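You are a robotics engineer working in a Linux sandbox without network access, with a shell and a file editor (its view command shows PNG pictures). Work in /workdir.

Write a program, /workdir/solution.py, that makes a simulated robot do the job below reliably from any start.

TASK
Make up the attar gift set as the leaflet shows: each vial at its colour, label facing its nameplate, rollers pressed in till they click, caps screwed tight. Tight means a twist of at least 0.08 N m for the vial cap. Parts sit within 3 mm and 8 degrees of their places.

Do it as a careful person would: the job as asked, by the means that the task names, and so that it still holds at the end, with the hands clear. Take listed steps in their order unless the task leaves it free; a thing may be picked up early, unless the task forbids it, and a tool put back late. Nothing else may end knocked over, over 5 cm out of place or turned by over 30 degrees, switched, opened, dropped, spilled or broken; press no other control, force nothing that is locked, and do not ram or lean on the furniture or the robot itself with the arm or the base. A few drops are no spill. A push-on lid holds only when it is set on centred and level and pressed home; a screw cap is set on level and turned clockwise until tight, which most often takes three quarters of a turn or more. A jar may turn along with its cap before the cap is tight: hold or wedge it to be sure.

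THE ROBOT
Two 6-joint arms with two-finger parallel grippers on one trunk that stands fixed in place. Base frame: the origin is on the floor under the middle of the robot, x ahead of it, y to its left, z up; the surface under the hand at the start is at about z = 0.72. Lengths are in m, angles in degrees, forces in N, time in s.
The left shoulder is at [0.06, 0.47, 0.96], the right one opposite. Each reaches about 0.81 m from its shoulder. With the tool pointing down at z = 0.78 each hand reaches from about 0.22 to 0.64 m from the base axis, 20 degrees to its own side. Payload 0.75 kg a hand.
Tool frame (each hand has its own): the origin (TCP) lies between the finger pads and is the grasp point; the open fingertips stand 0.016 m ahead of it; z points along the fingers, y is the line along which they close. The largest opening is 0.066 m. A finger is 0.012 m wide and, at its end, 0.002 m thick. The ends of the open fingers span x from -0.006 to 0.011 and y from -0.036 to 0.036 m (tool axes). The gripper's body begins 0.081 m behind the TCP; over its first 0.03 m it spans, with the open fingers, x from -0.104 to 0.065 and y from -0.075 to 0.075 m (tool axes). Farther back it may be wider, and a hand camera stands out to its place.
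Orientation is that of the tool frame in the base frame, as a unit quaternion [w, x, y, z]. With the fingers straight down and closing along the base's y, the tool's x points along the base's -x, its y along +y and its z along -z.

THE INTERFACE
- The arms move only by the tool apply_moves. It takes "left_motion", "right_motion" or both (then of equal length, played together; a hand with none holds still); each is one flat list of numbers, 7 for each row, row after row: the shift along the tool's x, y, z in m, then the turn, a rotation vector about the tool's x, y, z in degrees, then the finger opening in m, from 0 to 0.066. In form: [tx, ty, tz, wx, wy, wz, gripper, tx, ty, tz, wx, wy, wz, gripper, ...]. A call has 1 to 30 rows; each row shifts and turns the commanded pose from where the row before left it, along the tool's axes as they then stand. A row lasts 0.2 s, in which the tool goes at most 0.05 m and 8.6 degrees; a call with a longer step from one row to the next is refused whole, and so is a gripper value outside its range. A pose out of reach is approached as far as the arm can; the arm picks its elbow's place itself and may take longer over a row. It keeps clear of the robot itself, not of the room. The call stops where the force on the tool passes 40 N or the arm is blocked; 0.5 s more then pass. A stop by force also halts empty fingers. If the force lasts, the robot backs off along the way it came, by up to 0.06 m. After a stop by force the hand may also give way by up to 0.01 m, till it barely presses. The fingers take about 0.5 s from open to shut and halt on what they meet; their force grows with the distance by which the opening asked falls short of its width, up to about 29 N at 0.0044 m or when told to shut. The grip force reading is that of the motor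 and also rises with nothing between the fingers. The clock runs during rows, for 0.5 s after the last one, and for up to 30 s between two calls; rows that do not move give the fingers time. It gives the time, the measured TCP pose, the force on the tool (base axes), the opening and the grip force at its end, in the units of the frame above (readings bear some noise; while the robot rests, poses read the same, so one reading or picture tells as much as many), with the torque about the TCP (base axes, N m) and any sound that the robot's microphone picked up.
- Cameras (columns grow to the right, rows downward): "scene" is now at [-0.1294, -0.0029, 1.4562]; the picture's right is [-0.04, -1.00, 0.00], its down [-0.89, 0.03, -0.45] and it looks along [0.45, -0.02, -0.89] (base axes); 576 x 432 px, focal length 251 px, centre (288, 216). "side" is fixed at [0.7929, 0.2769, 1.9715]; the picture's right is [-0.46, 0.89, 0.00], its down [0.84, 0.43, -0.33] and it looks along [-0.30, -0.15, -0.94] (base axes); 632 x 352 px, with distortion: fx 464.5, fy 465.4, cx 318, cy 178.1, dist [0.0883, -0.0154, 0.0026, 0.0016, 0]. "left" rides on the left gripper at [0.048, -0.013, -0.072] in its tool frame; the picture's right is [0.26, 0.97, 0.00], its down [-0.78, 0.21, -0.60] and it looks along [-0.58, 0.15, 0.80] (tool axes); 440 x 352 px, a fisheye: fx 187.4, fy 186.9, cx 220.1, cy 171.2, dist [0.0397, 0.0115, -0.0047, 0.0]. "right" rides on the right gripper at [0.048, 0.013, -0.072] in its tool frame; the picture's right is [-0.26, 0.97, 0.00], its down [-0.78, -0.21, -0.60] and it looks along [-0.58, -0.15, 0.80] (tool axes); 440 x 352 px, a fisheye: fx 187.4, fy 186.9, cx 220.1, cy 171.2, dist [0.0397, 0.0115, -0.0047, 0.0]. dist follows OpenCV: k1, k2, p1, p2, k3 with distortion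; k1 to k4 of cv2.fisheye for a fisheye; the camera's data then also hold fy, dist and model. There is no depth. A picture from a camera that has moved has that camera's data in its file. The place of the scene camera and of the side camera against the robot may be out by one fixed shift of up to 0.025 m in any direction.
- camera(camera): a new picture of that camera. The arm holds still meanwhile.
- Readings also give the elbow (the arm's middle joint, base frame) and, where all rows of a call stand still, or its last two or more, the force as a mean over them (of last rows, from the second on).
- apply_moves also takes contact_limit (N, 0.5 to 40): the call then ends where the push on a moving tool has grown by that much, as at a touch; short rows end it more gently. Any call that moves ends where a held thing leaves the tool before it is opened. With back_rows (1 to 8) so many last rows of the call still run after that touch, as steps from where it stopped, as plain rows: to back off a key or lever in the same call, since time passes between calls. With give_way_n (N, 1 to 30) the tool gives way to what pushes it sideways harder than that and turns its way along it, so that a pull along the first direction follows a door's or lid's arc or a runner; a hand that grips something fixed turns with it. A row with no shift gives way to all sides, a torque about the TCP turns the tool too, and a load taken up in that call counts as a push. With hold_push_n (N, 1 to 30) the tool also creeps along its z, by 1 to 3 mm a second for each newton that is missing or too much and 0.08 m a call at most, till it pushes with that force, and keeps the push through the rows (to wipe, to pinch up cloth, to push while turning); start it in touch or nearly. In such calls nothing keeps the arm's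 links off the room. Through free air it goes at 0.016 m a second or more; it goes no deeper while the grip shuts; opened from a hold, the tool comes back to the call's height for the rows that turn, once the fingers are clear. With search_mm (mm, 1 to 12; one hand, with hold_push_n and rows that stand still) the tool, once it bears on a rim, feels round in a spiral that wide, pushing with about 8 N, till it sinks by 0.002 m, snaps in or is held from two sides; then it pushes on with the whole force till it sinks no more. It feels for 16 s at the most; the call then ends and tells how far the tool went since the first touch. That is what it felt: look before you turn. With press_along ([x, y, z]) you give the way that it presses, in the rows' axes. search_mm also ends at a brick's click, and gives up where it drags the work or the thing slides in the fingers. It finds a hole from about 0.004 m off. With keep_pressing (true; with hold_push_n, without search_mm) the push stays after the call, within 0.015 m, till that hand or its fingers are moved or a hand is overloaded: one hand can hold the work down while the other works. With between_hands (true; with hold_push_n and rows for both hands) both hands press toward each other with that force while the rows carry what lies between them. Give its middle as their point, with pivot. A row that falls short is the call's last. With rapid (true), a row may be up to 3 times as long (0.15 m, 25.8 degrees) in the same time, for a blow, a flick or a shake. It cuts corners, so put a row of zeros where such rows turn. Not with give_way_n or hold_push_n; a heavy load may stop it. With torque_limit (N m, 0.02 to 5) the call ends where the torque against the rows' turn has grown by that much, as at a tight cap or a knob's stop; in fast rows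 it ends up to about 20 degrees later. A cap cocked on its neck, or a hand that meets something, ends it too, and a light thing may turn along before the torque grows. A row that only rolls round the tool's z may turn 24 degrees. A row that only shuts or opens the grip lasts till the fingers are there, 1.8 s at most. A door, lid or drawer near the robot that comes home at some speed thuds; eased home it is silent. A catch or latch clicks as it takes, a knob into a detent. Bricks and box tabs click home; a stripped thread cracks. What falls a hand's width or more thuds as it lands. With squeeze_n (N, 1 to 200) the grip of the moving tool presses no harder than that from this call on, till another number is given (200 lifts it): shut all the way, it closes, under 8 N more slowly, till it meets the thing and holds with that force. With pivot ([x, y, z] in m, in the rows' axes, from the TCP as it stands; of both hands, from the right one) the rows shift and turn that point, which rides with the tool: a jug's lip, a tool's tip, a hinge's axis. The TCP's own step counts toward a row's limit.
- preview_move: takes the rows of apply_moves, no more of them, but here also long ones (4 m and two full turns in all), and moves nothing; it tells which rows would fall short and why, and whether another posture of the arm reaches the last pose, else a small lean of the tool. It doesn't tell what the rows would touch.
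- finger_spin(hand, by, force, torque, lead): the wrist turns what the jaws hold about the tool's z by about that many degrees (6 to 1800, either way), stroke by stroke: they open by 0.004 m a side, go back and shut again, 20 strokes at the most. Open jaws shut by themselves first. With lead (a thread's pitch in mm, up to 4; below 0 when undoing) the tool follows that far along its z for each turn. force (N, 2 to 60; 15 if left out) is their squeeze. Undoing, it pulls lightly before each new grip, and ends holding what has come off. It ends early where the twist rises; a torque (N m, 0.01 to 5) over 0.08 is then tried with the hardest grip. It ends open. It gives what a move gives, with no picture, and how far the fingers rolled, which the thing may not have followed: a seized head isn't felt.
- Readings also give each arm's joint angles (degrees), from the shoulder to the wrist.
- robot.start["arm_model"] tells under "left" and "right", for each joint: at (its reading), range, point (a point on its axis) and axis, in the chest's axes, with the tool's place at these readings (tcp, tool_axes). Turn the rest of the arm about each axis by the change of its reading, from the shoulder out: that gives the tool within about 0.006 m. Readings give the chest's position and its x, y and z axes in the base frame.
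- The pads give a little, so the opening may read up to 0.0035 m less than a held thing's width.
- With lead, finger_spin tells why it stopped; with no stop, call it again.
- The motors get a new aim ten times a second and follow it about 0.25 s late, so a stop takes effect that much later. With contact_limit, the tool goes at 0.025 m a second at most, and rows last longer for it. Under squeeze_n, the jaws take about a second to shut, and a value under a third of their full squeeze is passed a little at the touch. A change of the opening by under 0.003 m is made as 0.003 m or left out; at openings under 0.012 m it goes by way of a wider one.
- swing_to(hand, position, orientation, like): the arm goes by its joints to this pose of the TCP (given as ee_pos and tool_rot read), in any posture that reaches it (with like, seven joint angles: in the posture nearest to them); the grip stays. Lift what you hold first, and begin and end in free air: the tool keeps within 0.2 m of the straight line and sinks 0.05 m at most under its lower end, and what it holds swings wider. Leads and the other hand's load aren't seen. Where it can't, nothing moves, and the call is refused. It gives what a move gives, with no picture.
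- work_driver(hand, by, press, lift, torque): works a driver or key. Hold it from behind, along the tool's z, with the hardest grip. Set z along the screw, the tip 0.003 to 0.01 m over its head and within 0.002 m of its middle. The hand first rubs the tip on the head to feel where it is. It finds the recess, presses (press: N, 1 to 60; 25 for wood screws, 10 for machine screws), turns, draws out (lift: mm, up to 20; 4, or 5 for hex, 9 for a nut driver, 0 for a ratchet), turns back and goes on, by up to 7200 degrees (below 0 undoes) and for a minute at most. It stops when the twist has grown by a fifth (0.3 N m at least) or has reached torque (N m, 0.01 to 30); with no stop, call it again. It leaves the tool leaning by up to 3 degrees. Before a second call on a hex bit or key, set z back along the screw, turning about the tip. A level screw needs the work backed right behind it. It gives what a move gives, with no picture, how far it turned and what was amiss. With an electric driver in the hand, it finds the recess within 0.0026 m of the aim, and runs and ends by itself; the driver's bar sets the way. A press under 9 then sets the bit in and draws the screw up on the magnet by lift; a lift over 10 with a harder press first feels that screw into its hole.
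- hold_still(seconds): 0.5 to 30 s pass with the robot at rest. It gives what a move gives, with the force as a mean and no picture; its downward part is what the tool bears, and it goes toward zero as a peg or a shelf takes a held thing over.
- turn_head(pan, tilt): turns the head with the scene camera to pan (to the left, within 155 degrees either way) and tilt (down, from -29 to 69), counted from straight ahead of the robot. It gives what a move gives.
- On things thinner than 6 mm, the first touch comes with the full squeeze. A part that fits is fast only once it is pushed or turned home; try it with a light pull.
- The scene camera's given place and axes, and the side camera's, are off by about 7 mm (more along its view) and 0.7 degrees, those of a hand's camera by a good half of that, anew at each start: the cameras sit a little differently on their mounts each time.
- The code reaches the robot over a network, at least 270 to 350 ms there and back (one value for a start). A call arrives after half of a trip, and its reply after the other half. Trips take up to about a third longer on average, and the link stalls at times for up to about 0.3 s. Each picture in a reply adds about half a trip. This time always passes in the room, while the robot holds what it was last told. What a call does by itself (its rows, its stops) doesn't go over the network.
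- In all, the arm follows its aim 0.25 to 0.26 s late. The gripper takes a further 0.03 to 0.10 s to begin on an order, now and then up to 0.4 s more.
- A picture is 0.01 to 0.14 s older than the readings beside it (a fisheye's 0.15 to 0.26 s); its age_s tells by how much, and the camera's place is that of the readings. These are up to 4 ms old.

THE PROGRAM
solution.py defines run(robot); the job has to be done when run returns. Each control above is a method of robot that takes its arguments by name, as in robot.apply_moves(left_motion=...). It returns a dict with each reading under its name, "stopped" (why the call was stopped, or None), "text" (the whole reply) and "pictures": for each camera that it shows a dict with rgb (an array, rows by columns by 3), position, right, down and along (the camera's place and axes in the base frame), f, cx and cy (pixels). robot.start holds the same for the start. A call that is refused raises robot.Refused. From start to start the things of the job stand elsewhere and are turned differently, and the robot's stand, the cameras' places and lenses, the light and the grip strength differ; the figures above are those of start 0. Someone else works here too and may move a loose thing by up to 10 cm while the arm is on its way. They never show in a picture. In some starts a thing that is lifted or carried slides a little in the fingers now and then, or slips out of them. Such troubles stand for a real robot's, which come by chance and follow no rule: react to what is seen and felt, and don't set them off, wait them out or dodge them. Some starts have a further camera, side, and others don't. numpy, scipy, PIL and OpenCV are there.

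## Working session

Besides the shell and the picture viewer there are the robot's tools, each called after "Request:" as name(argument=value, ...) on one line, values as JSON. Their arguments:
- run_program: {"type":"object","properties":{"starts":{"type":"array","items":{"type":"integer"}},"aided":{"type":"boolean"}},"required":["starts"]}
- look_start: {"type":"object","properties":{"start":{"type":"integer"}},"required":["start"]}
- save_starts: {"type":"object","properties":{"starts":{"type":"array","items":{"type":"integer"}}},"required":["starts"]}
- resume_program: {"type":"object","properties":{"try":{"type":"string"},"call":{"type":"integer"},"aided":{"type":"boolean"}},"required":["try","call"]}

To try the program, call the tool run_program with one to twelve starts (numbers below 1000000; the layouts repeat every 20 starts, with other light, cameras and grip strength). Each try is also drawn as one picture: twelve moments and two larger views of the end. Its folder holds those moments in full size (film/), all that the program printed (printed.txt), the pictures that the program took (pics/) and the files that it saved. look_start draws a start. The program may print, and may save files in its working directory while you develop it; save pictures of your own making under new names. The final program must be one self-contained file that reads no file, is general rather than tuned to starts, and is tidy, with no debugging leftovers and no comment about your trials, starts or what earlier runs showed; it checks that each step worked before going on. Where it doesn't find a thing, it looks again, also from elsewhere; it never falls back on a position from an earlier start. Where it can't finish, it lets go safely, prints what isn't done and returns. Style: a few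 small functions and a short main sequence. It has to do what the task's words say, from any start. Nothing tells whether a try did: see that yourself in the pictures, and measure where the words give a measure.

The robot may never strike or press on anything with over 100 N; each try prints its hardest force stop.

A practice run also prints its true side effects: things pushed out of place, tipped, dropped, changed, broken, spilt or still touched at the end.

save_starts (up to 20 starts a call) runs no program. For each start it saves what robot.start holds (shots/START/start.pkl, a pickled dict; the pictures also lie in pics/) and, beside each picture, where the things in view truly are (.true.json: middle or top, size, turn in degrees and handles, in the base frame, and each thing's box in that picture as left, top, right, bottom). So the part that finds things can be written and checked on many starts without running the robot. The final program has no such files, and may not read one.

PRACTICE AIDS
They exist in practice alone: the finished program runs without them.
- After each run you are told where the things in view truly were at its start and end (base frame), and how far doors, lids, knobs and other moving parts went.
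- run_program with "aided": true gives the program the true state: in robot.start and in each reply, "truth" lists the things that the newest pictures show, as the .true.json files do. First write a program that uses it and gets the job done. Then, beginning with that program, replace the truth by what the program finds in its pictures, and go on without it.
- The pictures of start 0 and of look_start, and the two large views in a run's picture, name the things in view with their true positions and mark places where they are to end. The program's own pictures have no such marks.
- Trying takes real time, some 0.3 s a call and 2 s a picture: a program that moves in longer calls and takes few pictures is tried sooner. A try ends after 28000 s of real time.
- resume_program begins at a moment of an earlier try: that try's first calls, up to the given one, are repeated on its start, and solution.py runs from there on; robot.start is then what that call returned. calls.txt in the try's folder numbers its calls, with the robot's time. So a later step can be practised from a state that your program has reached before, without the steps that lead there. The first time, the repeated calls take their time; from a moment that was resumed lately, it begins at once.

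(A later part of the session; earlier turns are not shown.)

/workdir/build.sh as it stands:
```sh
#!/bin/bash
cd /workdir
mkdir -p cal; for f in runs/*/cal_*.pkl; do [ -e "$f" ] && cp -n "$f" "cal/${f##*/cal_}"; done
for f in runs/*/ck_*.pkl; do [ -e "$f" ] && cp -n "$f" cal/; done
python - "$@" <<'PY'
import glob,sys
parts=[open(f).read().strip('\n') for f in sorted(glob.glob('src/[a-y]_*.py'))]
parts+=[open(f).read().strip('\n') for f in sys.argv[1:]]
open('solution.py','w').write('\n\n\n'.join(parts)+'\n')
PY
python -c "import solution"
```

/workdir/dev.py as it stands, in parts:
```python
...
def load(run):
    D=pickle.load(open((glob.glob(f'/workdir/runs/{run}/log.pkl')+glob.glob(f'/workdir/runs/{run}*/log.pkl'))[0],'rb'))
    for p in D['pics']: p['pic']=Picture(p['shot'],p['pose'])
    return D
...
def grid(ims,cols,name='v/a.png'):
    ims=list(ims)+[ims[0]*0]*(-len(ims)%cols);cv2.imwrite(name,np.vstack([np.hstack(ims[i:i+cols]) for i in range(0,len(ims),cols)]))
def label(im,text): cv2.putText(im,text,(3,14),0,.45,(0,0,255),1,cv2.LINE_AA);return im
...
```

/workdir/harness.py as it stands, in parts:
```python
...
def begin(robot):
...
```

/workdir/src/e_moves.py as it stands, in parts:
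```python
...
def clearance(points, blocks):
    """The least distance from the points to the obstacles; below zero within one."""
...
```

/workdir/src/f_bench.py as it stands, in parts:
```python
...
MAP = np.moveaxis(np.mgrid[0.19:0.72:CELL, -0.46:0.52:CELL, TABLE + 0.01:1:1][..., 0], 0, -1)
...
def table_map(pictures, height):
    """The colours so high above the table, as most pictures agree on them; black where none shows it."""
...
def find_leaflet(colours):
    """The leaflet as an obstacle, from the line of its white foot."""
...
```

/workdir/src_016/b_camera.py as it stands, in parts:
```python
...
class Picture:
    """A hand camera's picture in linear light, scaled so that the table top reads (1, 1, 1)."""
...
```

View /workdir/v/a.png

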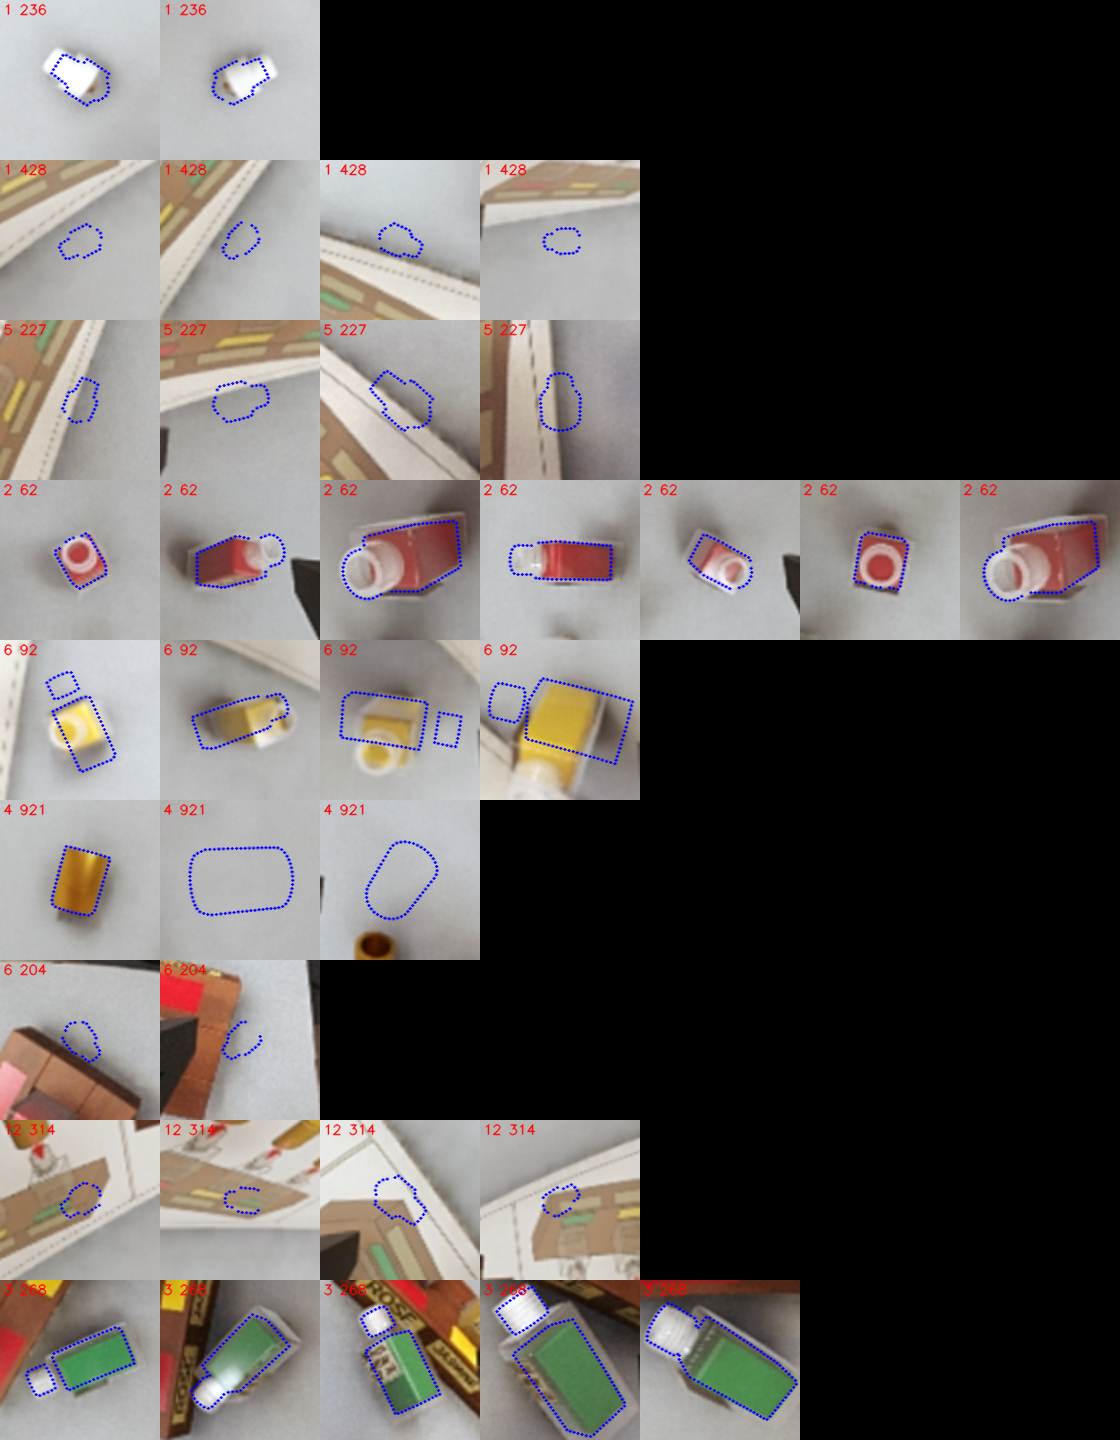

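```bash
cd /workdir; grep -a -i -A6 "side effect" runs/022_start3/printed.txt | head; cat > t36.py <<'E'
from t32 import *
def surveys(run):
    name=f'v/sv_{run}.pkl'
    if not os.path.exists(name):
        D=pickle.load(open(f'runs/{run}/log.pkl','rb'));P=[p for p in D['pics'] if p['tag'].startswith('look_at<survey')]
        pickle.dump([P[i:i+12] for i in range(0,len(P)-11,12)][:3],open(name,'wb'))
    S=pickle.load(open(name,'rb'))
    for P in S:
        for p in P: p['pic']=Picture(p['shot'],p['pose'])
    return S
def mapim(c,s=1.5):
    im=(np.clip(c*.5,0,1)**(1/2.2)*255).astype(np.uint8)[::-1,::-1,::-1].copy();return im
if __name__=='__main__':
  ims=[]
  for s in (1,5,6,12,2,7):
    P=surveys(f'022_start{s}')[0];pics=[p['pic'] for p in P]
    c=table_map(pics,0.01);im=mapim(c);b=find_leaflet(c)
    m=(clearance(MAP[...,None,:],[b])<0.001)[::-1,::-1].astype(np.uint8)
    cv2.drawContours(im,cv2.findContours(m,cv2.RETR_LIST,cv2.CHAIN_APPROX_NONE)[0],-1,(0,0,255),1)
    ims.append(label(im,str(s)))
  grid(ims,2)
E
python t36.py
```

```text
(no output)
```

View /workdir/v/a.png

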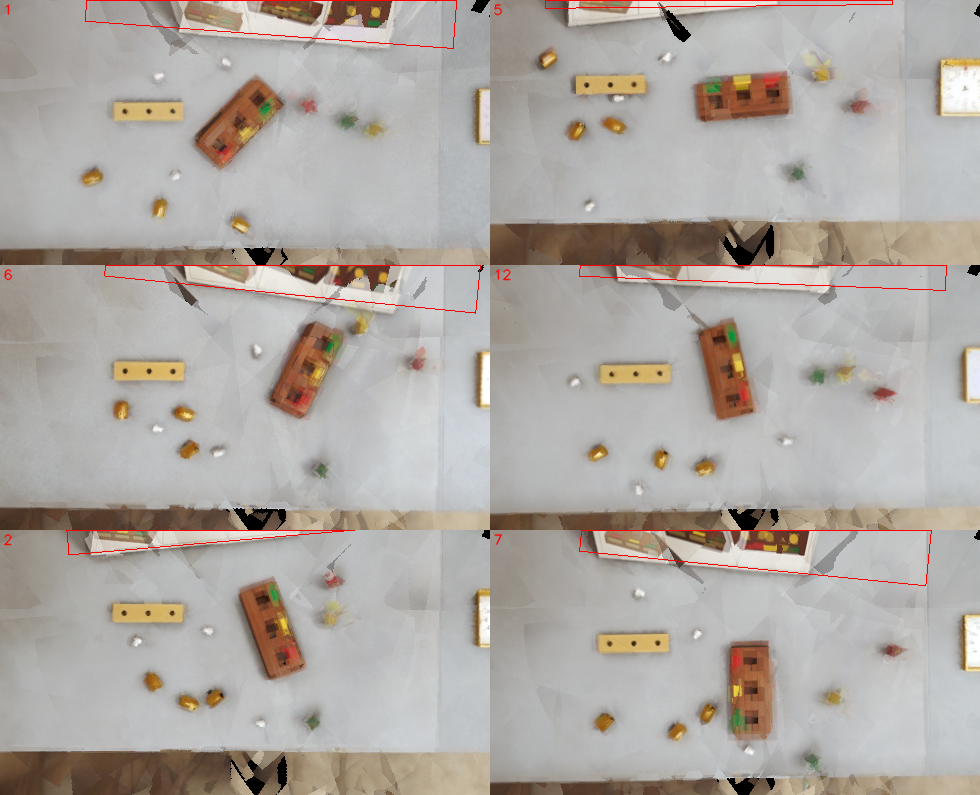

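```bash
cd /workdir; tail -5 runs/022_start3/printed.txt | cut -c1-600; cat > exp.py <<'E'
def main(robot):
    begin(robot)
E
./build.sh harness.py exp.py
```

```text
 887.4 None ['stops so far: 1, the hardest at 40 N']
  [459 apply_moves] 890.5 None ['stops so far: 1, the hardest at 40 N']
END [1, 1, 0] troubles 8
```

Request:
run_program(starts=[20,21,22,23,24,25,26,27,28,29], aided=true)

```text
start 20: the program ran to its end; ended at 157 s after 70 calls; force stops 0; side effects: none; picture: runs/031_start20/film.png
truly, at the start (base frame, m): attar gift stand middle [0.485, 0.002, 0.732], turned 151.0 degrees; rose attar vial middle [0.527, -0.17, 0.75], turned 90.0 degrees; jasmine attar vial middle [0.567, -0.125, 0.75], turned 30.0 degrees; khus attar vial middle [0.291, -0.125, 0.75], turned -87.0 degrees; roller plug middle [0.428, 0.217, 0.727], turned -162.0 degrees; vial cap middle [0.281, 0.079, 0.731], turned 138.0 degrees; roller plug middle [0.479, 0.336, 0.727], turned -47.0 degrees; vial cap middle [0.38, 0.214, 0.731], turned 80.0 degrees; roller plug middle [0.3, 0.26, 0.727], turned -111.0 degrees; vial cap middle [0.446, 0.422, 0.731], turned -178.0 degrees; leaflet middle [0.751, 0.118, 0.853], turned -94.0 degrees
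truly, at the end (base frame, m): attar gift stand middle [0.485, 0.002, 0.732], turned 151.0 degrees; rose attar vial middle [0.527, -0.17, 0.75], turned 90.0 degrees; jasmine attar vial middle [0.567, -0.125, 0.75], turned 30.0 degrees; khus attar vial middle [0.291, -0.125, 0.75], turned -87.0 degrees; roller plug middle [0.428, 0.217, 0.727], turned -162.0 degrees; vial cap middle [0.281, 0.079, 0.731], turned 138.0 degrees; vial cap middle [0.38, 0.214, 0.731], turned 80.0 degrees; roller plug middle [0.3, 0.26, 0.727], turned -111.0 degrees; vial cap middle [0.446, 0.422, 0.731], turned -178.0 degrees; new dial middle [0.49, -0.49, 0.727], turned -90.0 degrees
, 'roller 0.64 [0.3  0.26]', 'roller 0.61 [0.42 0.22]', 'roller 0.54 [0.48 0.33]', 'roller 0.39 [0.46 0.23]'] 0.226
CHECKPOINT survey call 70 t 157.1

start 21: the program ran to its end; ended at 160 s after 70 calls; force stops 0; side effects: none; picture: runs/031_start21/film.png
truly, at the start (base frame, m): attar gift stand middle [0.475, 0.044, 0.732], turned -45.0 degrees; rose attar vial middle [0.51, -0.096, 0.75], turned -142.0 degrees; jasmine attar vial middle [0.462, -0.224, 0.75], turned -19.0 degrees; khus attar vial middle [0.478, -0.174, 0.75], turned 129.0 degrees; roller plug middle [0.6, 0.071, 0.727], turned -115.0 degrees; vial cap middle [0.272, 0.041, 0.731], turned 58.0 degrees; roller plug middle [0.572, 0.205, 0.727], turned -78.0 degrees; vial cap middle [0.306, 0.203, 0.731], turned 168.0 degrees; roller plug middle [0.372, 0.171, 0.727], turned 130.0 degrees; vial cap middle [0.368, 0.337, 0.731], turned 107.0 degrees; leaflet middle [0.742, -0.054, 0.853], turned -94.0 degrees
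truly, at the end (base frame, m): attar gift stand middle [0.475, 0.044, 0.732], turned -45.0 degrees; rose attar vial middle [0.51, -0.096, 0.75], turned -142.0 degrees; jasmine attar vial middle [0.462, -0.224, 0.75], turned -19.0 degrees; khus attar vial middle [0.478, -0.174, 0.75], turned 129.0 degrees; roller plug middle [0.6, 0.071, 0.727], turned -115.0 degrees; vial cap middle [0.272, 0.041, 0.731], turned 58.0 degrees; roller plug middle [0.572, 0.205, 0.727], turned -78.0 degrees; vial cap middle [0.306, 0.203, 0.731], turned 168.0 degrees; roller plug middle [0.372, 0.171, 0.727], turned 130.0 degrees; vial cap middle [0.368, 0.337, 0.731], turned 107.0 degrees; new dial middle [0.49, -0.49, 0.727], turned -90.0 degrees; leaflet middle [0.742, -0.054, 0.853], turned -94.0 degrees
oller 0.65 [0.37 0.17]', 'roller 0.54 [0.57 0.2 ]', 'roller 0.50 [ 0.63 -0.15]', 'roller 0.47 [ 0.62 -0.08]'] 0.222
CHECKPOINT survey call 70 t 159.6

start 22: the program ran to its end; ended at 155 s after 70 calls; force stops 0; side effects: none; picture: runs/031_start22/film.png
truly, at the start (base frame, m): attar gift stand middle [0.515, -0.023, 0.732], turned 20.0 degrees; rose attar vial middle [0.613, -0.146, 0.75], turned -65.0 degrees; jasmine attar vial middle [0.541, -0.142, 0.75], turned -63.0 degrees; khus attar vial middle [0.334, -0.106, 0.75], turned 146.0 degrees; roller plug middle [0.33, -0.003, 0.727], turned 86.0 degrees; vial cap middle [0.38, 0.089, 0.731], turned -49.0 degrees; roller plug middle [0.515, 0.103, 0.727], turned 74.0 degrees; vial cap middle [0.412, 0.213, 0.731], turned -153.0 degrees; roller plug middle [0.494, 0.246, 0.727], turned 146.0 degrees; vial cap middle [0.37, 0.142, 0.731], turned 70.0 degrees; leaflet middle [0.784,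 0.14, 0.853], turned -84.0 degrees
truly, at the end (base frame, m): attar gift stand middle [0.515, -0.023, 0.732], turned 20.0 degrees; rose attar vial middle [0.613, -0.146, 0.75], turned -65.0 degrees; jasmine attar vial middle [0.541, -0.142, 0.75], turned -63.0 degrees; khus attar vial middle [0.334, -0.106, 0.75], turned 146.0 degrees; roller plug middle [0.33, -0.003, 0.727], turned 86.0 degrees; vial cap middle [0.38, 0.089, 0.731], turned -49.0 degrees; roller plug middle [0.515, 0.103, 0.727], turned 74.0 degrees; vial cap middle [0.412, 0.213, 0.731], turned -153.0 degrees; roller plug middle [0.494, 0.246, 0.727], turned 146.0 degrees; vial cap middle [0.37, 0.142, 0.731], turned 70.0 degrees; new dial middle [0.54, -0.49, 0.727], turned -90.0 degrees
oller 0.65 [0.5  0.24]', 'roller 0.57 [0.52 0.1 ]', 'roller 0.57 [ 0.63 -0.14]', 'roller 0.50 [ 0.59 -0.13]'] 0.276
CHECKPOINT survey call 70 t 154.3

start 23: the program ran to its end; ended at 157 s after 70 calls; force stops 0; side effects: none; picture: runs/031_start23/film.png
truly, at the start (base frame, m): attar gift stand middle [0.47, 0.029, 0.732], turned 16.0 degrees; rose attar vial middle [0.435, -0.089, 0.75], turned -83.0 degrees; jasmine attar vial middle [0.495, -0.102, 0.75], turned 66.0 degrees; khus attar vial middle [0.416, -0.166, 0.75], turned -28.0 degrees; roller plug middle [0.455, 0.365, 0.727], turned -12.0 degrees; vial cap middle [0.326, 0.075, 0.731], turned -139.0 degrees; roller plug middle [0.467, 0.265, 0.727], turned 133.0 degrees; vial cap middle [0.4, 0.196, 0.731], turned 109.0 degrees; roller plug middle [0.348, 0.274, 0.727], turned 137.0 degrees; vial cap middle [0.327, 0.204, 0.731], turned 90.0 degrees
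truly, at the end (base frame, m): attar gift stand middle [0.47, 0.029, 0.732], turned 16.0 degrees; rose attar vial middle [0.435, -0.089, 0.75], turned -83.0 degrees; jasmine attar vial middle [0.495, -0.102, 0.75], turned 66.0 degrees; khus attar vial middle [0.416, -0.166, 0.75], turned -28.0 degrees; roller plug middle [0.455, 0.365, 0.727], turned -12.0 degrees; vial cap middle [0.326, 0.075, 0.731], turned -139.0 degrees; roller plug middle [0.467, 0.265, 0.727], turned 133.0 degrees; vial cap middle [0.4, 0.196, 0.731], turned 109.0 degrees; roller plug middle [0.348, 0.274, 0.727], turned 137.0 degrees; vial cap middle [0.327, 0.204, 0.731], turned 90.0 degrees; new dial middle [0.49, -0.49, 0.727], turned -90.0 degrees
roller 0.54 [0.45 0.36]', 'roller 0.52 [0.46 0.27]', 'roller 0.46 [ 0.67 -0.18]', 'roller 0.43 [ 0.69 -0.36]'] 0.22
CHECKPOINT survey call 70 t 156.4

start 24: the program ran to its end; ended at 156 s after 70 calls; force stops 0; side effects: none; picture: runs/031_start24/film.png
truly, at the start (base frame, m): attar gift stand middle [0.418, 0.071, 0.732], turned 106.0 degrees; rose attar vial middle [0.495, -0.154, 0.75], turned -127.0 degrees; jasmine attar vial middle [0.521, -0.227, 0.75], turned -134.0 degrees; khus attar vial middle [0.426, -0.205, 0.75], turned -69.0 degrees; roller plug middle [0.613, 0.187, 0.727], turned 75.0 degrees; vial cap middle [0.56, 0.116, 0.731], turned -116.0 degrees; roller plug middle [0.579, 0.233, 0.727], turned 65.0 degrees; vial cap middle [0.288, 0.205, 0.731], turned -103.0 degrees; roller plug middle [0.266, 0.145, 0.727], turned 78.0 degrees; vial cap middle [0.379, 0.225, 0.731], turned -125.0 degrees; leaflet middle [0.756, 0.051, 0.853], turned -93.0 degrees
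truly, at the end (base frame, m): attar gift stand middle [0.418, 0.071, 0.732], turned 106.0 degrees; rose attar vial middle [0.495, -0.154, 0.75], turned -127.0 degrees; jasmine attar vial middle [0.521, -0.227, 0.75], turned -134.0 degrees; khus attar vial middle [0.426, -0.205, 0.75], turned -69.0 degrees; roller plug middle [0.613, 0.187, 0.727], turned 75.0 degrees; vial cap middle [0.56, 0.116, 0.731], turned -116.0 degrees; roller plug middle [0.579, 0.233, 0.727], turned 65.0 degrees; vial cap middle [0.288, 0.205, 0.731], turned -103.0 degrees; roller plug middle [0.266, 0.145, 0.727], turned 78.0 degrees; vial cap middle [0.379, 0.225, 0.731], turned -125.0 degrees; new dial middle [0.49, -0.49, 0.727], turned -90.0 degrees
, 'roller 0.78 [0.61 0.19]', 'roller 0.77 [0.58 0.24]', 'roller 0.73 [0.27 0.15]', 'roller 0.47 [0.63 0.19]'] 0.228
CHECKPOINT survey call 70 t 156.0

start 25: the program ran to its end; ended at 160 s after 70 calls; force stops 0; side effects: none; picture: runs/031_start25/film.png
truly, at the start (base frame, m): attar gift stand middle [0.519, 0.009, 0.732], turned 95.0 degrees; rose attar vial middle [0.502, -0.22, 0.75], turned -153.0 degrees; jasmine attar vial middle [0.563, -0.15, 0.75], turned 93.0 degrees; khus attar vial middle [0.369, -0.1, 0.75], turned -34.0 degrees; roller plug middle [0.307, 0.32, 0.727], turned -55.0 degrees; vial cap middle [0.468, 0.265, 0.731], turned 64.0 degrees; roller plug middle [0.604, 0.164, 0.727], turned -30.0 degrees; vial cap middle [0.458, 0.342, 0.731], turned -31.0 degrees; roller plug middle [0.523, 0.26, 0.727], turned -174.0 degrees; vial cap middle [0.6, 0.399, 0.731], turned 126.0 degrees
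truly, at the end (base frame, m): attar gift stand middle [0.519, 0.009, 0.732], turned 95.0 degrees; rose attar vial middle [0.502, -0.22, 0.75], turned -153.0 degrees; jasmine attar vial middle [0.563, -0.15, 0.75], turned 93.0 degrees; khus attar vial middle [0.369, -0.1, 0.75], turned -34.0 degrees; roller plug middle [0.307, 0.32, 0.727], turned -55.0 degrees; vial cap middle [0.468, 0.265, 0.731], turned 64.0 degrees; roller plug middle [0.604, 0.164, 0.727], turned -30.0 degrees; vial cap middle [0.458, 0.342, 0.731], turned -31.0 degrees; roller plug middle [0.523, 0.26, 0.727], turned -174.0 degrees; vial cap middle [0.6, 0.399, 0.731], turned 126.0 degrees; new dial middle [0.54, -0.44, 0.727], turned -90.0 degrees
jasmine 0.58 [ 0.57 -0.14]', 'roller 0.66 [0.61 0.17]', 'roller 0.61 [0.31 0.32]', 'roller 0.61 [0.52 0.26]'] 0.276
CHECKPOINT survey call 70 t 160.1

start 26: the program ran to its end; ended at 146 s after 70 calls; force stops 0; side effects: none; picture: runs/031_start26/film.png
truly, at the start (base frame, m): attar gift stand middle [0.504, -0.091, 0.732], turned -27.0 degrees; rose attar vial middle [0.519, -0.312, 0.75], turned -47.0 degrees; jasmine attar vial middle [0.589, -0.197, 0.75], turned 29.0 degrees; khus attar vial middle [0.305, -0.122, 0.75], turned -130.0 degrees; roller plug middle [0.336, 0.087, 0.727], turned -84.0 degrees; vial cap middle [0.341, 0.142, 0.731], turned -57.0 degrees; roller plug middle [0.385, 0.208, 0.727], turned -104.0 degrees; vial cap middle [0.415, 0.153, 0.731], turned 71.0 degrees; roller plug middle [0.544, 0.008, 0.727], turned 31.0 degrees; vial cap middle [0.422, 0.278, 0.731], turned 176.0 degrees; new dial middle [0.49, -0.49, 0.727], turned -90.0 degrees; leaflet middle [0.749, -0.07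, 0.853], turned -99.0 degrees
truly, at the end (base frame, m): attar gift stand middle [0.504, -0.091, 0.732], turned -27.0 degrees; rose attar vial middle [0.519, -0.312, 0.75], turned -47.0 degrees; jasmine attar vial middle [0.589, -0.197, 0.75], turned 29.0 degrees; khus attar vial middle [0.305, -0.122, 0.75], turned -130.0 degrees; roller plug middle [0.336, 0.087, 0.727], turned -84.0 degrees; vial cap middle [0.341, 0.142, 0.731], turned -57.0 degrees; roller plug middle [0.385, 0.208, 0.727], turned -104.0 degrees; vial cap middle [0.415, 0.153, 0.731], turned 71.0 degrees; roller plug middle [0.544, 0.008, 0.727], turned 31.0 degrees; vial cap middle [0.422, 0.278, 0.731], turned 176.0 degrees; new dial middle [0.49, -0.49, 0.727], turned -90.0 degrees
, 'roller 0.64 [0.55 0.  ]', 'roller 0.60 [0.34 0.09]', 'roller 0.56 [0.39 0.21]', 'roller 0.50 [0.24 0.06]'] 0.232
CHECKPOINT survey call 70 t 145.6

start 27: the program ran to its end; ended at 154 s after 70 calls; force stops 0; side effects: none; picture: runs/031_start27/film.png
truly, at the start (base frame, m): attar gift stand middle [0.403, -0.008, 0.732], turned -180.0 degrees; rose attar vial middle [0.477, -0.293, 0.75], turned 173.0 degrees; jasmine attar vial middle [0.384, -0.173, 0.75], turned -121.0 degrees; khus attar vial middle [0.26, -0.127, 0.75], turned -56.0 degrees; vial cap middle [0.321, 0.139, 0.731], turned 136.0 degrees; roller plug middle [0.602, 0.213, 0.727], turned -107.0 degrees; vial cap middle [0.357, 0.078, 0.731], turned -29.0 degrees; roller plug middle [0.282, -0.001, 0.727], turned -122.0 degrees; vial cap middle [0.342, 0.284, 0.731], turned -42.0 degrees; leaflet middle [0.75, 0.073, 0.853], turned -96.0 degrees
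truly, at the end (base frame, m): attar gift stand middle [0.403, -0.008, 0.732], turned -180.0 degrees; rose attar vial middle [0.477, -0.293, 0.75], turned 173.0 degrees; jasmine attar vial middle [0.384, -0.173, 0.75], turned -121.0 degrees; khus attar vial middle [0.26, -0.127, 0.75], turned -56.0 degrees; roller plug middle [0.517, 0.098, 0.727], turned 145.0 degrees; vial cap middle [0.321, 0.139, 0.731], turned 136.0 degrees; roller plug middle [0.602, 0.213, 0.727], turned -107.0 degrees; vial cap middle [0.357, 0.078, 0.731], turned -29.0 degrees; roller plug middle [0.282, -0.001, 0.727], turned -122.0 degrees; vial cap middle [0.342, 0.284, 0.731], turned -42.0 degrees; new dial middle [0.49, -0.49, 0.727], turned -90.0 degrees
', 'roller 0.60 [0.51 0.11]', 'roller 0.58 [0.66 0.19]', 'roller 0.58 [0.28 0.  ]', 'roller 0.55 [0.62 0.13]'] 0.22
CHECKPOINT survey call 70 t 153.6

start 28: the program ran to its end; ended at 149 s after 70 calls; force stops 0; side effects: none; picture: runs/031_start28/film.png
truly, at the start (base frame, m): attar gift stand middle [0.482, 0.092, 0.732], turned -104.0 degrees; rose attar vial middle [0.436, -0.184, 0.75], turned -104.0 degrees; jasmine attar vial middle [0.484, -0.076, 0.75], turned -167.0 degrees; khus attar vial middle [0.325, -0.122, 0.75], turned -46.0 degrees; roller plug middle [0.247, 0.059, 0.727], turned 176.0 degrees; vial cap middle [0.326, 0.135, 0.731], turned -42.0 degrees; roller plug middle [0.391, 0.354, 0.727], turned -90.0 degrees; vial cap middle [0.235, 0.126, 0.731], turned -178.0 degrees; roller plug middle [0.294, -0.01, 0.727], turned -164.0 degrees; vial cap middle [0.314, 0.247, 0.731], turned 72.0 degrees; leaflet middle [0.727, 0.089, 0.853], turned -92.0 degrees
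truly, at the end (base frame, m): attar gift stand middle [0.482, 0.092, 0.732], turned -104.0 degrees; rose attar vial middle [0.436, -0.184, 0.75], turned -104.0 degrees; jasmine attar vial middle [0.484, -0.076, 0.75], turned -167.0 degrees; khus attar vial middle [0.325, -0.122, 0.75], turned -46.0 degrees; roller plug middle [0.247, 0.059, 0.727], turned 176.0 degrees; vial cap middle [0.326, 0.135, 0.731], turned -42.0 degrees; roller plug middle [0.391, 0.354, 0.727], turned -90.0 degrees; vial cap middle [0.235, 0.126, 0.731], turned -178.0 degrees; roller plug middle [0.294, -0.01, 0.727], turned -164.0 degrees; vial cap middle [0.314, 0.247, 0.731], turned 72.0 degrees; new dial middle [0.44, -0.44, 0.727], turned -90.0 degrees
jasmine 0.39 [0.24 0.12]', 'roller 0.54 [0.38 0.35]', 'roller 0.53 [ 0.29 -0.01]', 'roller 0.49 [0.24 0.06]'] 0.242
CHECKPOINT survey call 70 t 148.5

start 29: the program ran to its end; ended at 158 s after 70 calls; force stops 0; side effects: none; picture: runs/031_start29/film.png
truly, at the start (base frame, m): attar gift stand middle [0.489, 0.013, 0.732], turned -86.0 degrees; rose attar vial middle [0.417, -0.181, 0.75], turned 142.0 degrees; jasmine attar vial middle [0.51, -0.17, 0.75], turned -44.0 degrees; khus attar vial middle [0.309, -0.157, 0.75], turned -20.0 degrees; roller plug middle [0.395, 0.138, 0.727], turned 102.0 degrees; vial cap middle [0.367, 0.057, 0.731], turned 4.0 degrees; roller plug middle [0.415, 0.22, 0.727], turned -123.0 degrees; vial cap middle [0.257, 0.138, 0.731], turned 104.0 degrees; roller plug middle [0.28, -0.045, 0.727], turned 39.0 degrees; vial cap middle [0.4, 0.317, 0.731], turned 41.0 degrees; leaflet middle [0.74, 0.006, 0.853], turned -95.0 degrees
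truly, at the end (base frame, m): attar gift stand middle [0.489, 0.013, 0.732], turned -86.0 degrees; rose attar vial middle [0.417, -0.181, 0.75], turned 142.0 degrees; jasmine attar vial middle [0.51, -0.17, 0.75], turned -44.0 degrees; khus attar vial middle [0.309, -0.157, 0.75], turned -20.0 degrees; roller plug middle [0.395, 0.138, 0.727], turned 102.0 degrees; vial cap middle [0.367, 0.057, 0.731], turned 4.0 degrees; roller plug middle [0.415, 0.22, 0.727], turned -123.0 degrees; vial cap middle [0.257, 0.138, 0.731], turned 104.0 degrees; roller plug middle [0.28, -0.045, 0.727], turned 39.0 degrees; vial cap middle [0.4, 0.317, 0.731], turned 41.0 degrees; new dial middle [0.44, -0.49, 0.727], turned -90.0 degrees
.28 -0.05]', 'roller 0.54 [0.39 0.14]', 'roller 0.52 [0.41 0.15]', 'roller 0.40 [ 0.54 -0.1 ]'] 0.23399999999999999
CHECKPOINT survey call 70 t 157.5
```

```bash
cd /workdir; ls runs | tail -12; ./build.sh harness.py exp.py; ls cal | grep -vc ck_
```

```text
029_start1
030_start1
031_start20
031_start21
031_start22
031_start23
031_start24
031_start25
031_start26
031_start27
031_start28
031_start29
24
```

Request:
run_program(starts=[30,31,32,33,34,35,36,37,38,39], aided=true)

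```text
start 30: the program ran to its end; ended at 153 s after 70 calls; force stops 0; side effects: none; picture: runs/032_start30/film.png
truly, at the start (base frame, m): attar gift stand middle [0.54, -0.06, 0.732], turned 81.0 degrees; rose attar vial middle [0.412, -0.18, 0.75], turned 143.0 degrees; jasmine attar vial middle [0.475, -0.19, 0.75], turned -48.0 degrees; khus attar vial middle [0.459, -0.086, 0.75], turned -53.0 degrees; roller plug middle [0.299, 0.292, 0.727], turned 50.0 degrees; vial cap middle [0.282, 0.013, 0.731], turned -89.0 degrees; roller plug middle [0.408, 0.138, 0.727], turned -16.0 degrees; vial cap middle [0.363, 0.212, 0.731], turned -74.0 degrees; roller plug middle [0.464, 0.145, 0.727], turned -158.0 degrees; vial cap middle [0.427, 0.362, 0.731], turned -95.0 degrees
truly, at the end (base frame, m): attar gift stand middle [0.54, -0.06, 0.732], turned 81.0 degrees; rose attar vial middle [0.412, -0.18, 0.75], turned 143.0 degrees; jasmine attar vial middle [0.475, -0.19, 0.75], turned -48.0 degrees; khus attar vial middle [0.459, -0.086, 0.75], turned -53.0 degrees; roller plug middle [0.299, 0.292, 0.727], turned 50.0 degrees; vial cap middle [0.282, 0.013, 0.731], turned -89.0 degrees; roller plug middle [0.408, 0.138, 0.727], turned -16.0 degrees; vial cap middle [0.363, 0.212, 0.731], turned -74.0 degrees; roller plug middle [0.464, 0.145, 0.727], turned -158.0 degrees; vial cap middle [0.427, 0.362, 0.731], turned -95.0 degrees; new dial middle [0.49, -0.44, 0.727], turned -90.0 degrees
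 'jasmine 0.44 [0.51 0.21]', 'roller 0.62 [0.47 0.15]', 'roller 0.58 [0.3  0.29]', 'roller 0.53 [0.41 0.14]'] 0.228
CHECKPOINT survey call 70 t 152.5

start 31: the program ran to its end; ended at 159 s after 70 calls; force stops 0; side effects: none; picture: runs/032_start31/film.png
truly, at the start (base frame, m): attar gift stand middle [0.459, 0.023, 0.732], turned 139.0 degrees; rose attar vial middle [0.354, -0.336, 0.75], turned 138.0 degrees; jasmine attar vial middle [0.524, -0.311, 0.75], turned 30.0 degrees; khus attar vial middle [0.403, -0.157, 0.75], turned -52.0 degrees; roller plug middle [0.31, 0.184, 0.727], turned -55.0 degrees; vial cap middle [0.278, 0.105, 0.731], turned -16.0 degrees; roller plug middle [0.312, 0.299, 0.727], turned 95.0 degrees; vial cap middle [0.329, 0.105, 0.731], turned 104.0 degrees; roller plug middle [0.377, 0.211, 0.727], turned -24.0 degrees; vial cap middle [0.326, 0.253, 0.731], turned 179.0 degrees
truly, at the end (base frame, m): attar gift stand middle [0.459, 0.023, 0.732], turned 139.0 degrees; rose attar vial middle [0.354, -0.336, 0.75], turned 138.0 degrees; jasmine attar vial middle [0.524, -0.311, 0.75], turned 30.0 degrees; khus attar vial middle [0.403, -0.157, 0.75], turned -52.0 degrees; roller plug middle [0.31, 0.184, 0.727], turned -55.0 degrees; vial cap middle [0.278, 0.105, 0.731], turned -16.0 degrees; roller plug middle [0.312, 0.299, 0.727], turned 95.0 degrees; vial cap middle [0.329, 0.105, 0.731], turned 104.0 degrees; roller plug middle [0.377, 0.211, 0.727], turned -24.0 degrees; vial cap middle [0.326, 0.253, 0.731], turned 179.0 degrees; new dial middle [0.49, -0.49, 0.727], turned -90.0 degrees
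jasmine 0.65 [ 0.52 -0.31]', 'roller 0.65 [0.37 0.21]', 'roller 0.59 [0.31 0.3 ]', 'roller 0.51 [0.31 0.18]'] 0.222
CHECKPOINT survey call 70 t 159.3

start 32: the program ran to its end; ended at 162 s after 70 calls; force stops 0; side effects: none; picture: runs/032_start32/film.png
truly, at the start (base frame, m): attar gift stand middle [0.503, 0.042, 0.732], turned 12.0 degrees; rose attar vial middle [0.454, -0.263, 0.75], turned -41.0 degrees; jasmine attar vial middle [0.496, -0.193, 0.75], turned 43.0 degrees; khus attar vial middle [0.49, -0.141, 0.75], turned 99.0 degrees; roller plug middle [0.267, 0.223, 0.727], turned 15.0 degrees; vial cap middle [0.308, 0.089, 0.731], turned 110.0 degrees; roller plug middle [0.361, -0.073, 0.727], turned -90.0 degrees; vial cap middle [0.328, 0.177, 0.731], turned -16.0 degrees; roller plug middle [0.487, 0.346, 0.727], turned 135.0 degrees; vial cap middle [0.342, 0.301, 0.731], turned 118.0 degrees
truly, at the end (base frame, m): attar gift stand middle [0.503, 0.042, 0.732], turned 12.0 degrees; rose attar vial middle [0.454, -0.263, 0.75], turned -41.0 degrees; jasmine attar vial middle [0.496, -0.193, 0.75], turned 43.0 degrees; khus attar vial middle [0.49, -0.141, 0.75], turned 99.0 degrees; roller plug middle [0.267, 0.223, 0.727], turned 15.0 degrees; vial cap middle [0.308, 0.089, 0.731], turned 110.0 degrees; roller plug middle [0.361, -0.073, 0.727], turned -90.0 degrees; vial cap middle [0.328, 0.177, 0.731], turned -16.0 degrees; roller plug middle [0.487, 0.346, 0.727], turned 135.0 degrees; vial cap middle [0.342, 0.301, 0.731], turned 118.0 degrees; new dial middle [0.49, -0.49, 0.727], turned -90.0 degrees
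'roller 0.55 [0.49 0.35]', 'roller 0.54 [ 0.65 -0.13]', 'roller 0.53 [0.27 0.22]', 'roller 0.43 [0.24 0.07]'] 0.228
CHECKPOINT survey call 70 t 161.8

start 33: the program ran to its end; ended at 159 s after 70 calls; force stops 0; side effects: none; picture: runs/032_start33/film.png
truly, at the start (base frame, m): attar gift stand middle [0.413, -0.001, 0.732], turned -167.0 degrees; rose attar vial middle [0.359, -0.269, 0.75], turned 7.0 degrees; jasmine attar vial middle [0.545, -0.209, 0.75], turned 0.0 degrees; khus attar vial middle [0.35, -0.098, 0.75], turned -162.0 degrees; roller plug middle [0.433, 0.116, 0.727], turned 94.0 degrees; vial cap middle [0.383, 0.106, 0.731], turned -161.0 degrees; roller plug middle [0.321, 0.169, 0.727], turned 69.0 degrees; vial cap middle [0.275, 0.068, 0.731], turned -84.0 degrees; roller plug middle [0.392, 0.365, 0.727], turned 28.0 degrees; vial cap middle [0.325, 0.275, 0.731], turned 131.0 degrees
truly, at the end (base frame, m): attar gift stand middle [0.413, -0.001, 0.732], turned -167.0 degrees; rose attar vial middle [0.359, -0.269, 0.75], turned 7.0 degrees; jasmine attar vial middle [0.545, -0.209, 0.75], turned 0.0 degrees; khus attar vial middle [0.35, -0.098, 0.75], turned -162.0 degrees; roller plug middle [0.433, 0.116, 0.727], turned 94.0 degrees; vial cap middle [0.383, 0.106, 0.731], turned -161.0 degrees; roller plug middle [0.321, 0.169, 0.727], turned 69.0 degrees; vial cap middle [0.275, 0.068, 0.731], turned -84.0 degrees; vial cap middle [0.325, 0.275, 0.731], turned 131.0 degrees; new dial middle [0.49, -0.49, 0.727], turned -90.0 degrees; leaflet middle [0.724, -0.072, 0.853], turned -89.0 degrees
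oller 0.49 [0.63 0.03]', 'roller 0.47 [ 0.63 -0.16]', 'roller 0.44 [0.62 0.09]', 'roller 0.40 [ 0.6  -0.23]'] 0.228
CHECKPOINT survey call 70 t 159.1

start 34: the program ran to its end; ended at 158 s after 70 calls; force stops 0; side effects: none; picture: runs/032_start34/film.png
truly, at the start (base frame, m): attar gift stand middle [0.387, 0.004, 0.732], turned 127.0 degrees; rose attar vial middle [0.469, -0.292, 0.75], turned 138.0 degrees; jasmine attar vial middle [0.342, -0.163, 0.75], turned -25.0 degrees; khus attar vial middle [0.35, -0.258, 0.75], turned 105.0 degrees; roller plug middle [0.303, 0.159, 0.727], turned 158.0 degrees; vial cap middle [0.431, 0.14, 0.731], turned -178.0 degrees; roller plug middle [0.629, 0.086, 0.727], turned 4.0 degrees; vial cap middle [0.365, 0.173, 0.731], turned 11.0 degrees; roller plug middle [0.552, 0.26, 0.727], turned 147.0 degrees; vial cap middle [0.326, 0.232, 0.731], turned -71.0 degrees
truly, at the end (base frame, m): attar gift stand middle [0.387, 0.004, 0.732], turned 127.0 degrees; rose attar vial middle [0.469, -0.292, 0.75], turned 138.0 degrees; jasmine attar vial middle [0.342, -0.163, 0.75], turned -25.0 degrees; khus attar vial middle [0.35, -0.258, 0.75], turned 105.0 degrees; roller plug middle [0.303, 0.159, 0.727], turned 158.0 degrees; vial cap middle [0.431, 0.14, 0.731], turned -178.0 degrees; roller plug middle [0.629, 0.086, 0.727], turned 4.0 degrees; vial cap middle [0.365, 0.173, 0.731], turned 11.0 degrees; roller plug middle [0.552, 0.26, 0.727], turned 147.0 degrees; vial cap middle [0.326, 0.232, 0.731], turned -71.0 degrees; new dial middle [0.49, -0.49, 0.727], turned -90.0 degrees
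, 'roller 0.50 [0.62 0.1 ]', 'roller 0.40 [0.47 0.16]', 'roller 0.39 [0.29 0.05]', 'roller 0.38 [0.33 0.17]'] 0.226
CHECKPOINT survey call 70 t 158.3

start 35: the program ran to its end; ended at 161 s after 70 calls; force stops 0; side effects: none; picture: runs/032_start35/film.png
truly, at the start (base frame, m): attar gift stand middle [0.435, -0.016, 0.732], turned -107.0 degrees; rose attar vial middle [0.406, -0.178, 0.75], turned 78.0 degrees; jasmine attar vial middle [0.567, -0.165, 0.75], turned 180.0 degrees; khus attar vial middle [0.343, -0.15, 0.75], turned -39.0 degrees; roller plug middle [0.572, -0.038, 0.727], turned -50.0 degrees; vial cap middle [0.374, 0.176, 0.731], turned -53.0 degrees; roller plug middle [0.537, 0.164, 0.727], turned 57.0 degrees; vial cap middle [0.372, 0.346, 0.731], turned -3.0 degrees; roller plug middle [0.561, 0.089, 0.727], turned 19.0 degrees; vial cap middle [0.465, 0.327, 0.731], turned -81.0 degrees; leaflet middle [0.743, 0.021, 0.853], turned -87.0 degrees
truly, at the end (base frame, m): attar gift stand middle [0.435, -0.016, 0.732], turned -107.0 degrees; rose attar vial middle [0.406, -0.178, 0.75], turned 78.0 degrees; jasmine attar vial middle [0.567, -0.165, 0.75], turned 180.0 degrees; khus attar vial middle [0.343, -0.15, 0.75], turned -39.0 degrees; roller plug middle [0.572, -0.038, 0.727], turned -50.0 degrees; vial cap middle [0.374, 0.176, 0.731], turned -53.0 degrees; roller plug middle [0.537, 0.164, 0.727], turned 57.0 degrees; vial cap middle [0.372, 0.346, 0.731], turned -3.0 degrees; roller plug middle [0.561, 0.089, 0.727], turned 19.0 degrees; vial cap middle [0.465, 0.327, 0.731], turned -81.0 degrees; new dial middle [0.54, -0.44, 0.727], turned -90.0 degrees
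oller 0.50 [ 0.58 -0.04]', 'roller 0.46 [ 0.64 -0.1 ]', 'roller 0.45 [0.64 0.09]', 'roller 0.41 [0.64 0.22]'] 0.274
CHECKPOINT survey call 70 t 160.5

start 36: the program ran to its end; ended at 167 s after 70 calls; force stops 0; side effects: none; picture: runs/032_start36/film.png
truly, at the start (base frame, m): attar gift stand middle [0.447, 0.012, 0.732], turned -91.0 degrees; rose attar vial middle [0.481, -0.28, 0.75], turned -7.0 degrees; jasmine attar vial middle [0.558, -0.109, 0.75], turned -43.0 degrees; khus attar vial middle [0.431, -0.141, 0.75], turned 34.0 degrees; roller plug middle [0.37, -0.059, 0.727], turned 133.0 degrees; vial cap middle [0.338, 0.062, 0.731], turned 37.0 degrees; roller plug middle [0.606, 0.377, 0.727], turned 158.0 degrees; vial cap middle [0.421, 0.152, 0.731], turned 148.0 degrees; roller plug middle [0.524, 0.056, 0.727], turned 137.0 degrees; vial cap middle [0.436, 0.306, 0.731], turned 31.0 degrees; leaflet middle [0.717, 0.007, 0.853], turned -89.0 degrees
truly, at the end (base frame, m): attar gift stand middle [0.447, 0.012, 0.732], turned -91.0 degrees; rose attar vial middle [0.481, -0.28, 0.75], turned -7.0 degrees; jasmine attar vial middle [0.558, -0.109, 0.75], turned -43.0 degrees; khus attar vial middle [0.431, -0.141, 0.75], turned 34.0 degrees; roller plug middle [0.37, -0.059, 0.727], turned 133.0 degrees; vial cap middle [0.338, 0.062, 0.731], turned 37.0 degrees; roller plug middle [0.606, 0.377, 0.727], turned 158.0 degrees; vial cap middle [0.421, 0.152, 0.731], turned 148.0 degrees; roller plug middle [0.524, 0.056, 0.727], turned 137.0 degrees; vial cap middle [0.436, 0.306, 0.731], turned 31.0 degrees; new dial middle [0.49, -0.49, 0.727], turned -90.0 degrees
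'roller 0.57 [0.6  0.38]', 'roller 0.50 [0.62 0.19]', 'roller 0.44 [0.62 0.15]', 'roller 0.42 [ 0.62 -0.15]'] 0.222
CHECKPOINT survey call 70 t 166.7

start 37: the program ran to its end; ended at 156 s after 70 calls; force stops 0; side effects: none; picture: runs/032_start37/film.png
truly, at the start (base frame, m): attar gift stand middle [0.47, -0.026, 0.732], turned -1.0 degrees; rose attar vial middle [0.562, -0.288, 0.75], turned 98.0 degrees; jasmine attar vial middle [0.601, -0.16, 0.75], turned -107.0 degrees; khus attar vial middle [0.308, -0.116, 0.75], turned 76.0 degrees; roller plug middle [0.462, 0.28, 0.727], turned 106.0 degrees; vial cap middle [0.491, 0.154, 0.731], turned 74.0 degrees; roller plug middle [0.502, 0.304, 0.727], turned 64.0 degrees; vial cap middle [0.357, 0.257, 0.731], turned 111.0 degrees; roller plug middle [0.335, 0.303, 0.727], turned 19.0 degrees; vial cap middle [0.411, 0.192, 0.731], turned 72.0 degrees
truly, at the end (base frame, m): attar gift stand middle [0.47, -0.026, 0.732], turned -1.0 degrees; rose attar vial middle [0.562, -0.288, 0.75], turned 98.0 degrees; jasmine attar vial middle [0.601, -0.16, 0.75], turned -107.0 degrees; khus attar vial middle [0.308, -0.116, 0.75], turned 76.0 degrees; roller plug middle [0.462, 0.28, 0.727], turned 106.0 degrees; vial cap middle [0.491, 0.154, 0.731], turned 74.0 degrees; roller plug middle [0.502, 0.304, 0.727], turned 64.0 degrees; vial cap middle [0.357, 0.257, 0.731], turned 111.0 degrees; roller plug middle [0.335, 0.303, 0.727], turned 19.0 degrees; vial cap middle [0.411, 0.192, 0.731], turned 72.0 degrees; new dial middle [0.54, -0.49, 0.727], turned -90.0 degrees
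ler 0.60 [0.46 0.28]', 'roller 0.60 [ 0.62 -0.15]', 'roller 0.50 [ 0.71 -0.2 ]', 'roller 0.41 [ 0.56 -0.31]'] 0.272
CHECKPOINT survey call 70 t 155.3

start 38: the program ran to its end; ended at 154 s after 70 calls; force stops 0; side effects: none; picture: runs/032_start38/film.png
truly, at the start (base frame, m): attar gift stand middle [0.518, 0.026, 0.732], turned -17.0 degrees; rose attar vial middle [0.377, -0.265, 0.75], turned 137.0 degrees; jasmine attar vial middle [0.512, -0.179, 0.75], turned -121.0 degrees; khus attar vial middle [0.434, -0.071, 0.75], turned -127.0 degrees; roller plug middle [0.392, 0.2, 0.727], turned 152.0 degrees; vial cap middle [0.344, 0.171, 0.731], turned 100.0 degrees; roller plug middle [0.386, 0.141, 0.727], turned 53.0 degrees; vial cap middle [0.618, 0.17, 0.731], turned 144.0 degrees; roller plug middle [0.352, 0.222, 0.727], turned -127.0 degrees; vial cap middle [0.4, 0.349, 0.731], turned 62.0 degrees
truly, at the end (base frame, m): attar gift stand middle [0.518, 0.026, 0.732], turned -17.0 degrees; rose attar vial middle [0.377, -0.265, 0.75], turned 137.0 degrees; jasmine attar vial middle [0.512, -0.179, 0.75], turned -121.0 degrees; khus attar vial middle [0.434, -0.071, 0.75], turned -127.0 degrees; roller plug middle [0.392, 0.2, 0.727], turned 152.0 degrees; vial cap middle [0.344, 0.171, 0.731], turned 100.0 degrees; roller plug middle [0.386, 0.141, 0.727], turned 53.0 degrees; vial cap middle [0.618, 0.17, 0.731], turned 144.0 degrees; roller plug middle [0.352, 0.222, 0.727], turned -127.0 degrees; vial cap middle [0.4, 0.349, 0.731], turned 62.0 degrees; new dial middle [0.54, -0.49, 0.727], turned -90.0 degrees
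oller 0.48 [0.39 0.14]', 'roller 0.46 [0.39 0.2 ]', 'roller 0.45 [ 0.46 -0.04]', 'roller 0.38 [ 0.43 -0.02]'] 0.274
CHECKPOINT survey call 70 t 153.6

start 39: the program ran to its end; ended at 153 s after 70 calls; force stops 0; side effects: none; picture: runs/032_start39/film.png
truly, at the start (base frame, m): attar gift stand middle [0.418, -0.053, 0.732], turned 172.0 degrees; rose attar vial middle [0.384, -0.253, 0.75], turned -148.0 degrees; jasmine attar vial middle [0.585, -0.068, 0.75], turned -6.0 degrees; khus attar vial middle [0.302, -0.146, 0.75], turned 120.0 degrees; roller plug middle [0.281, 0.174, 0.727], turned -141.0 degrees; vial cap middle [0.395, 0.112, 0.731], turned -23.0 degrees; roller plug middle [0.441, 0.055, 0.727], turned -49.0 degrees; vial cap middle [0.395, 0.202, 0.731], turned 172.0 degrees; vial cap middle [0.411, 0.268, 0.731], turned -87.0 degrees
truly, at the end (base frame, m): attar gift stand middle [0.418, -0.053, 0.732], turned 172.0 degrees; rose attar vial middle [0.384, -0.253, 0.75], turned -148.0 degrees; jasmine attar vial middle [0.585, -0.068, 0.75], turned -6.0 degrees; khus attar vial middle [0.302, -0.146, 0.75], turned 120.0 degrees; roller plug middle [0.281, 0.174, 0.727], turned -141.0 degrees; vial cap middle [0.395, 0.112, 0.731], turned -23.0 degrees; vial cap middle [0.395, 0.202, 0.731], turned 172.0 degrees; roller plug middle [0.565, 0.308, 0.727], turned -165.0 degrees; vial cap middle [0.411, 0.268, 0.731], turned -87.0 degrees; new dial middle [0.49, -0.49, 0.727], turned -90.0 degrees
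 'roller 0.63 [0.57 0.31]', 'roller 0.61 [0.28 0.17]', 'roller 0.51 [0.44 0.05]', 'roller 0.50 [ 0.23 -0.01]'] 0.23
CHECKPOINT survey call 70 t 152.8
```

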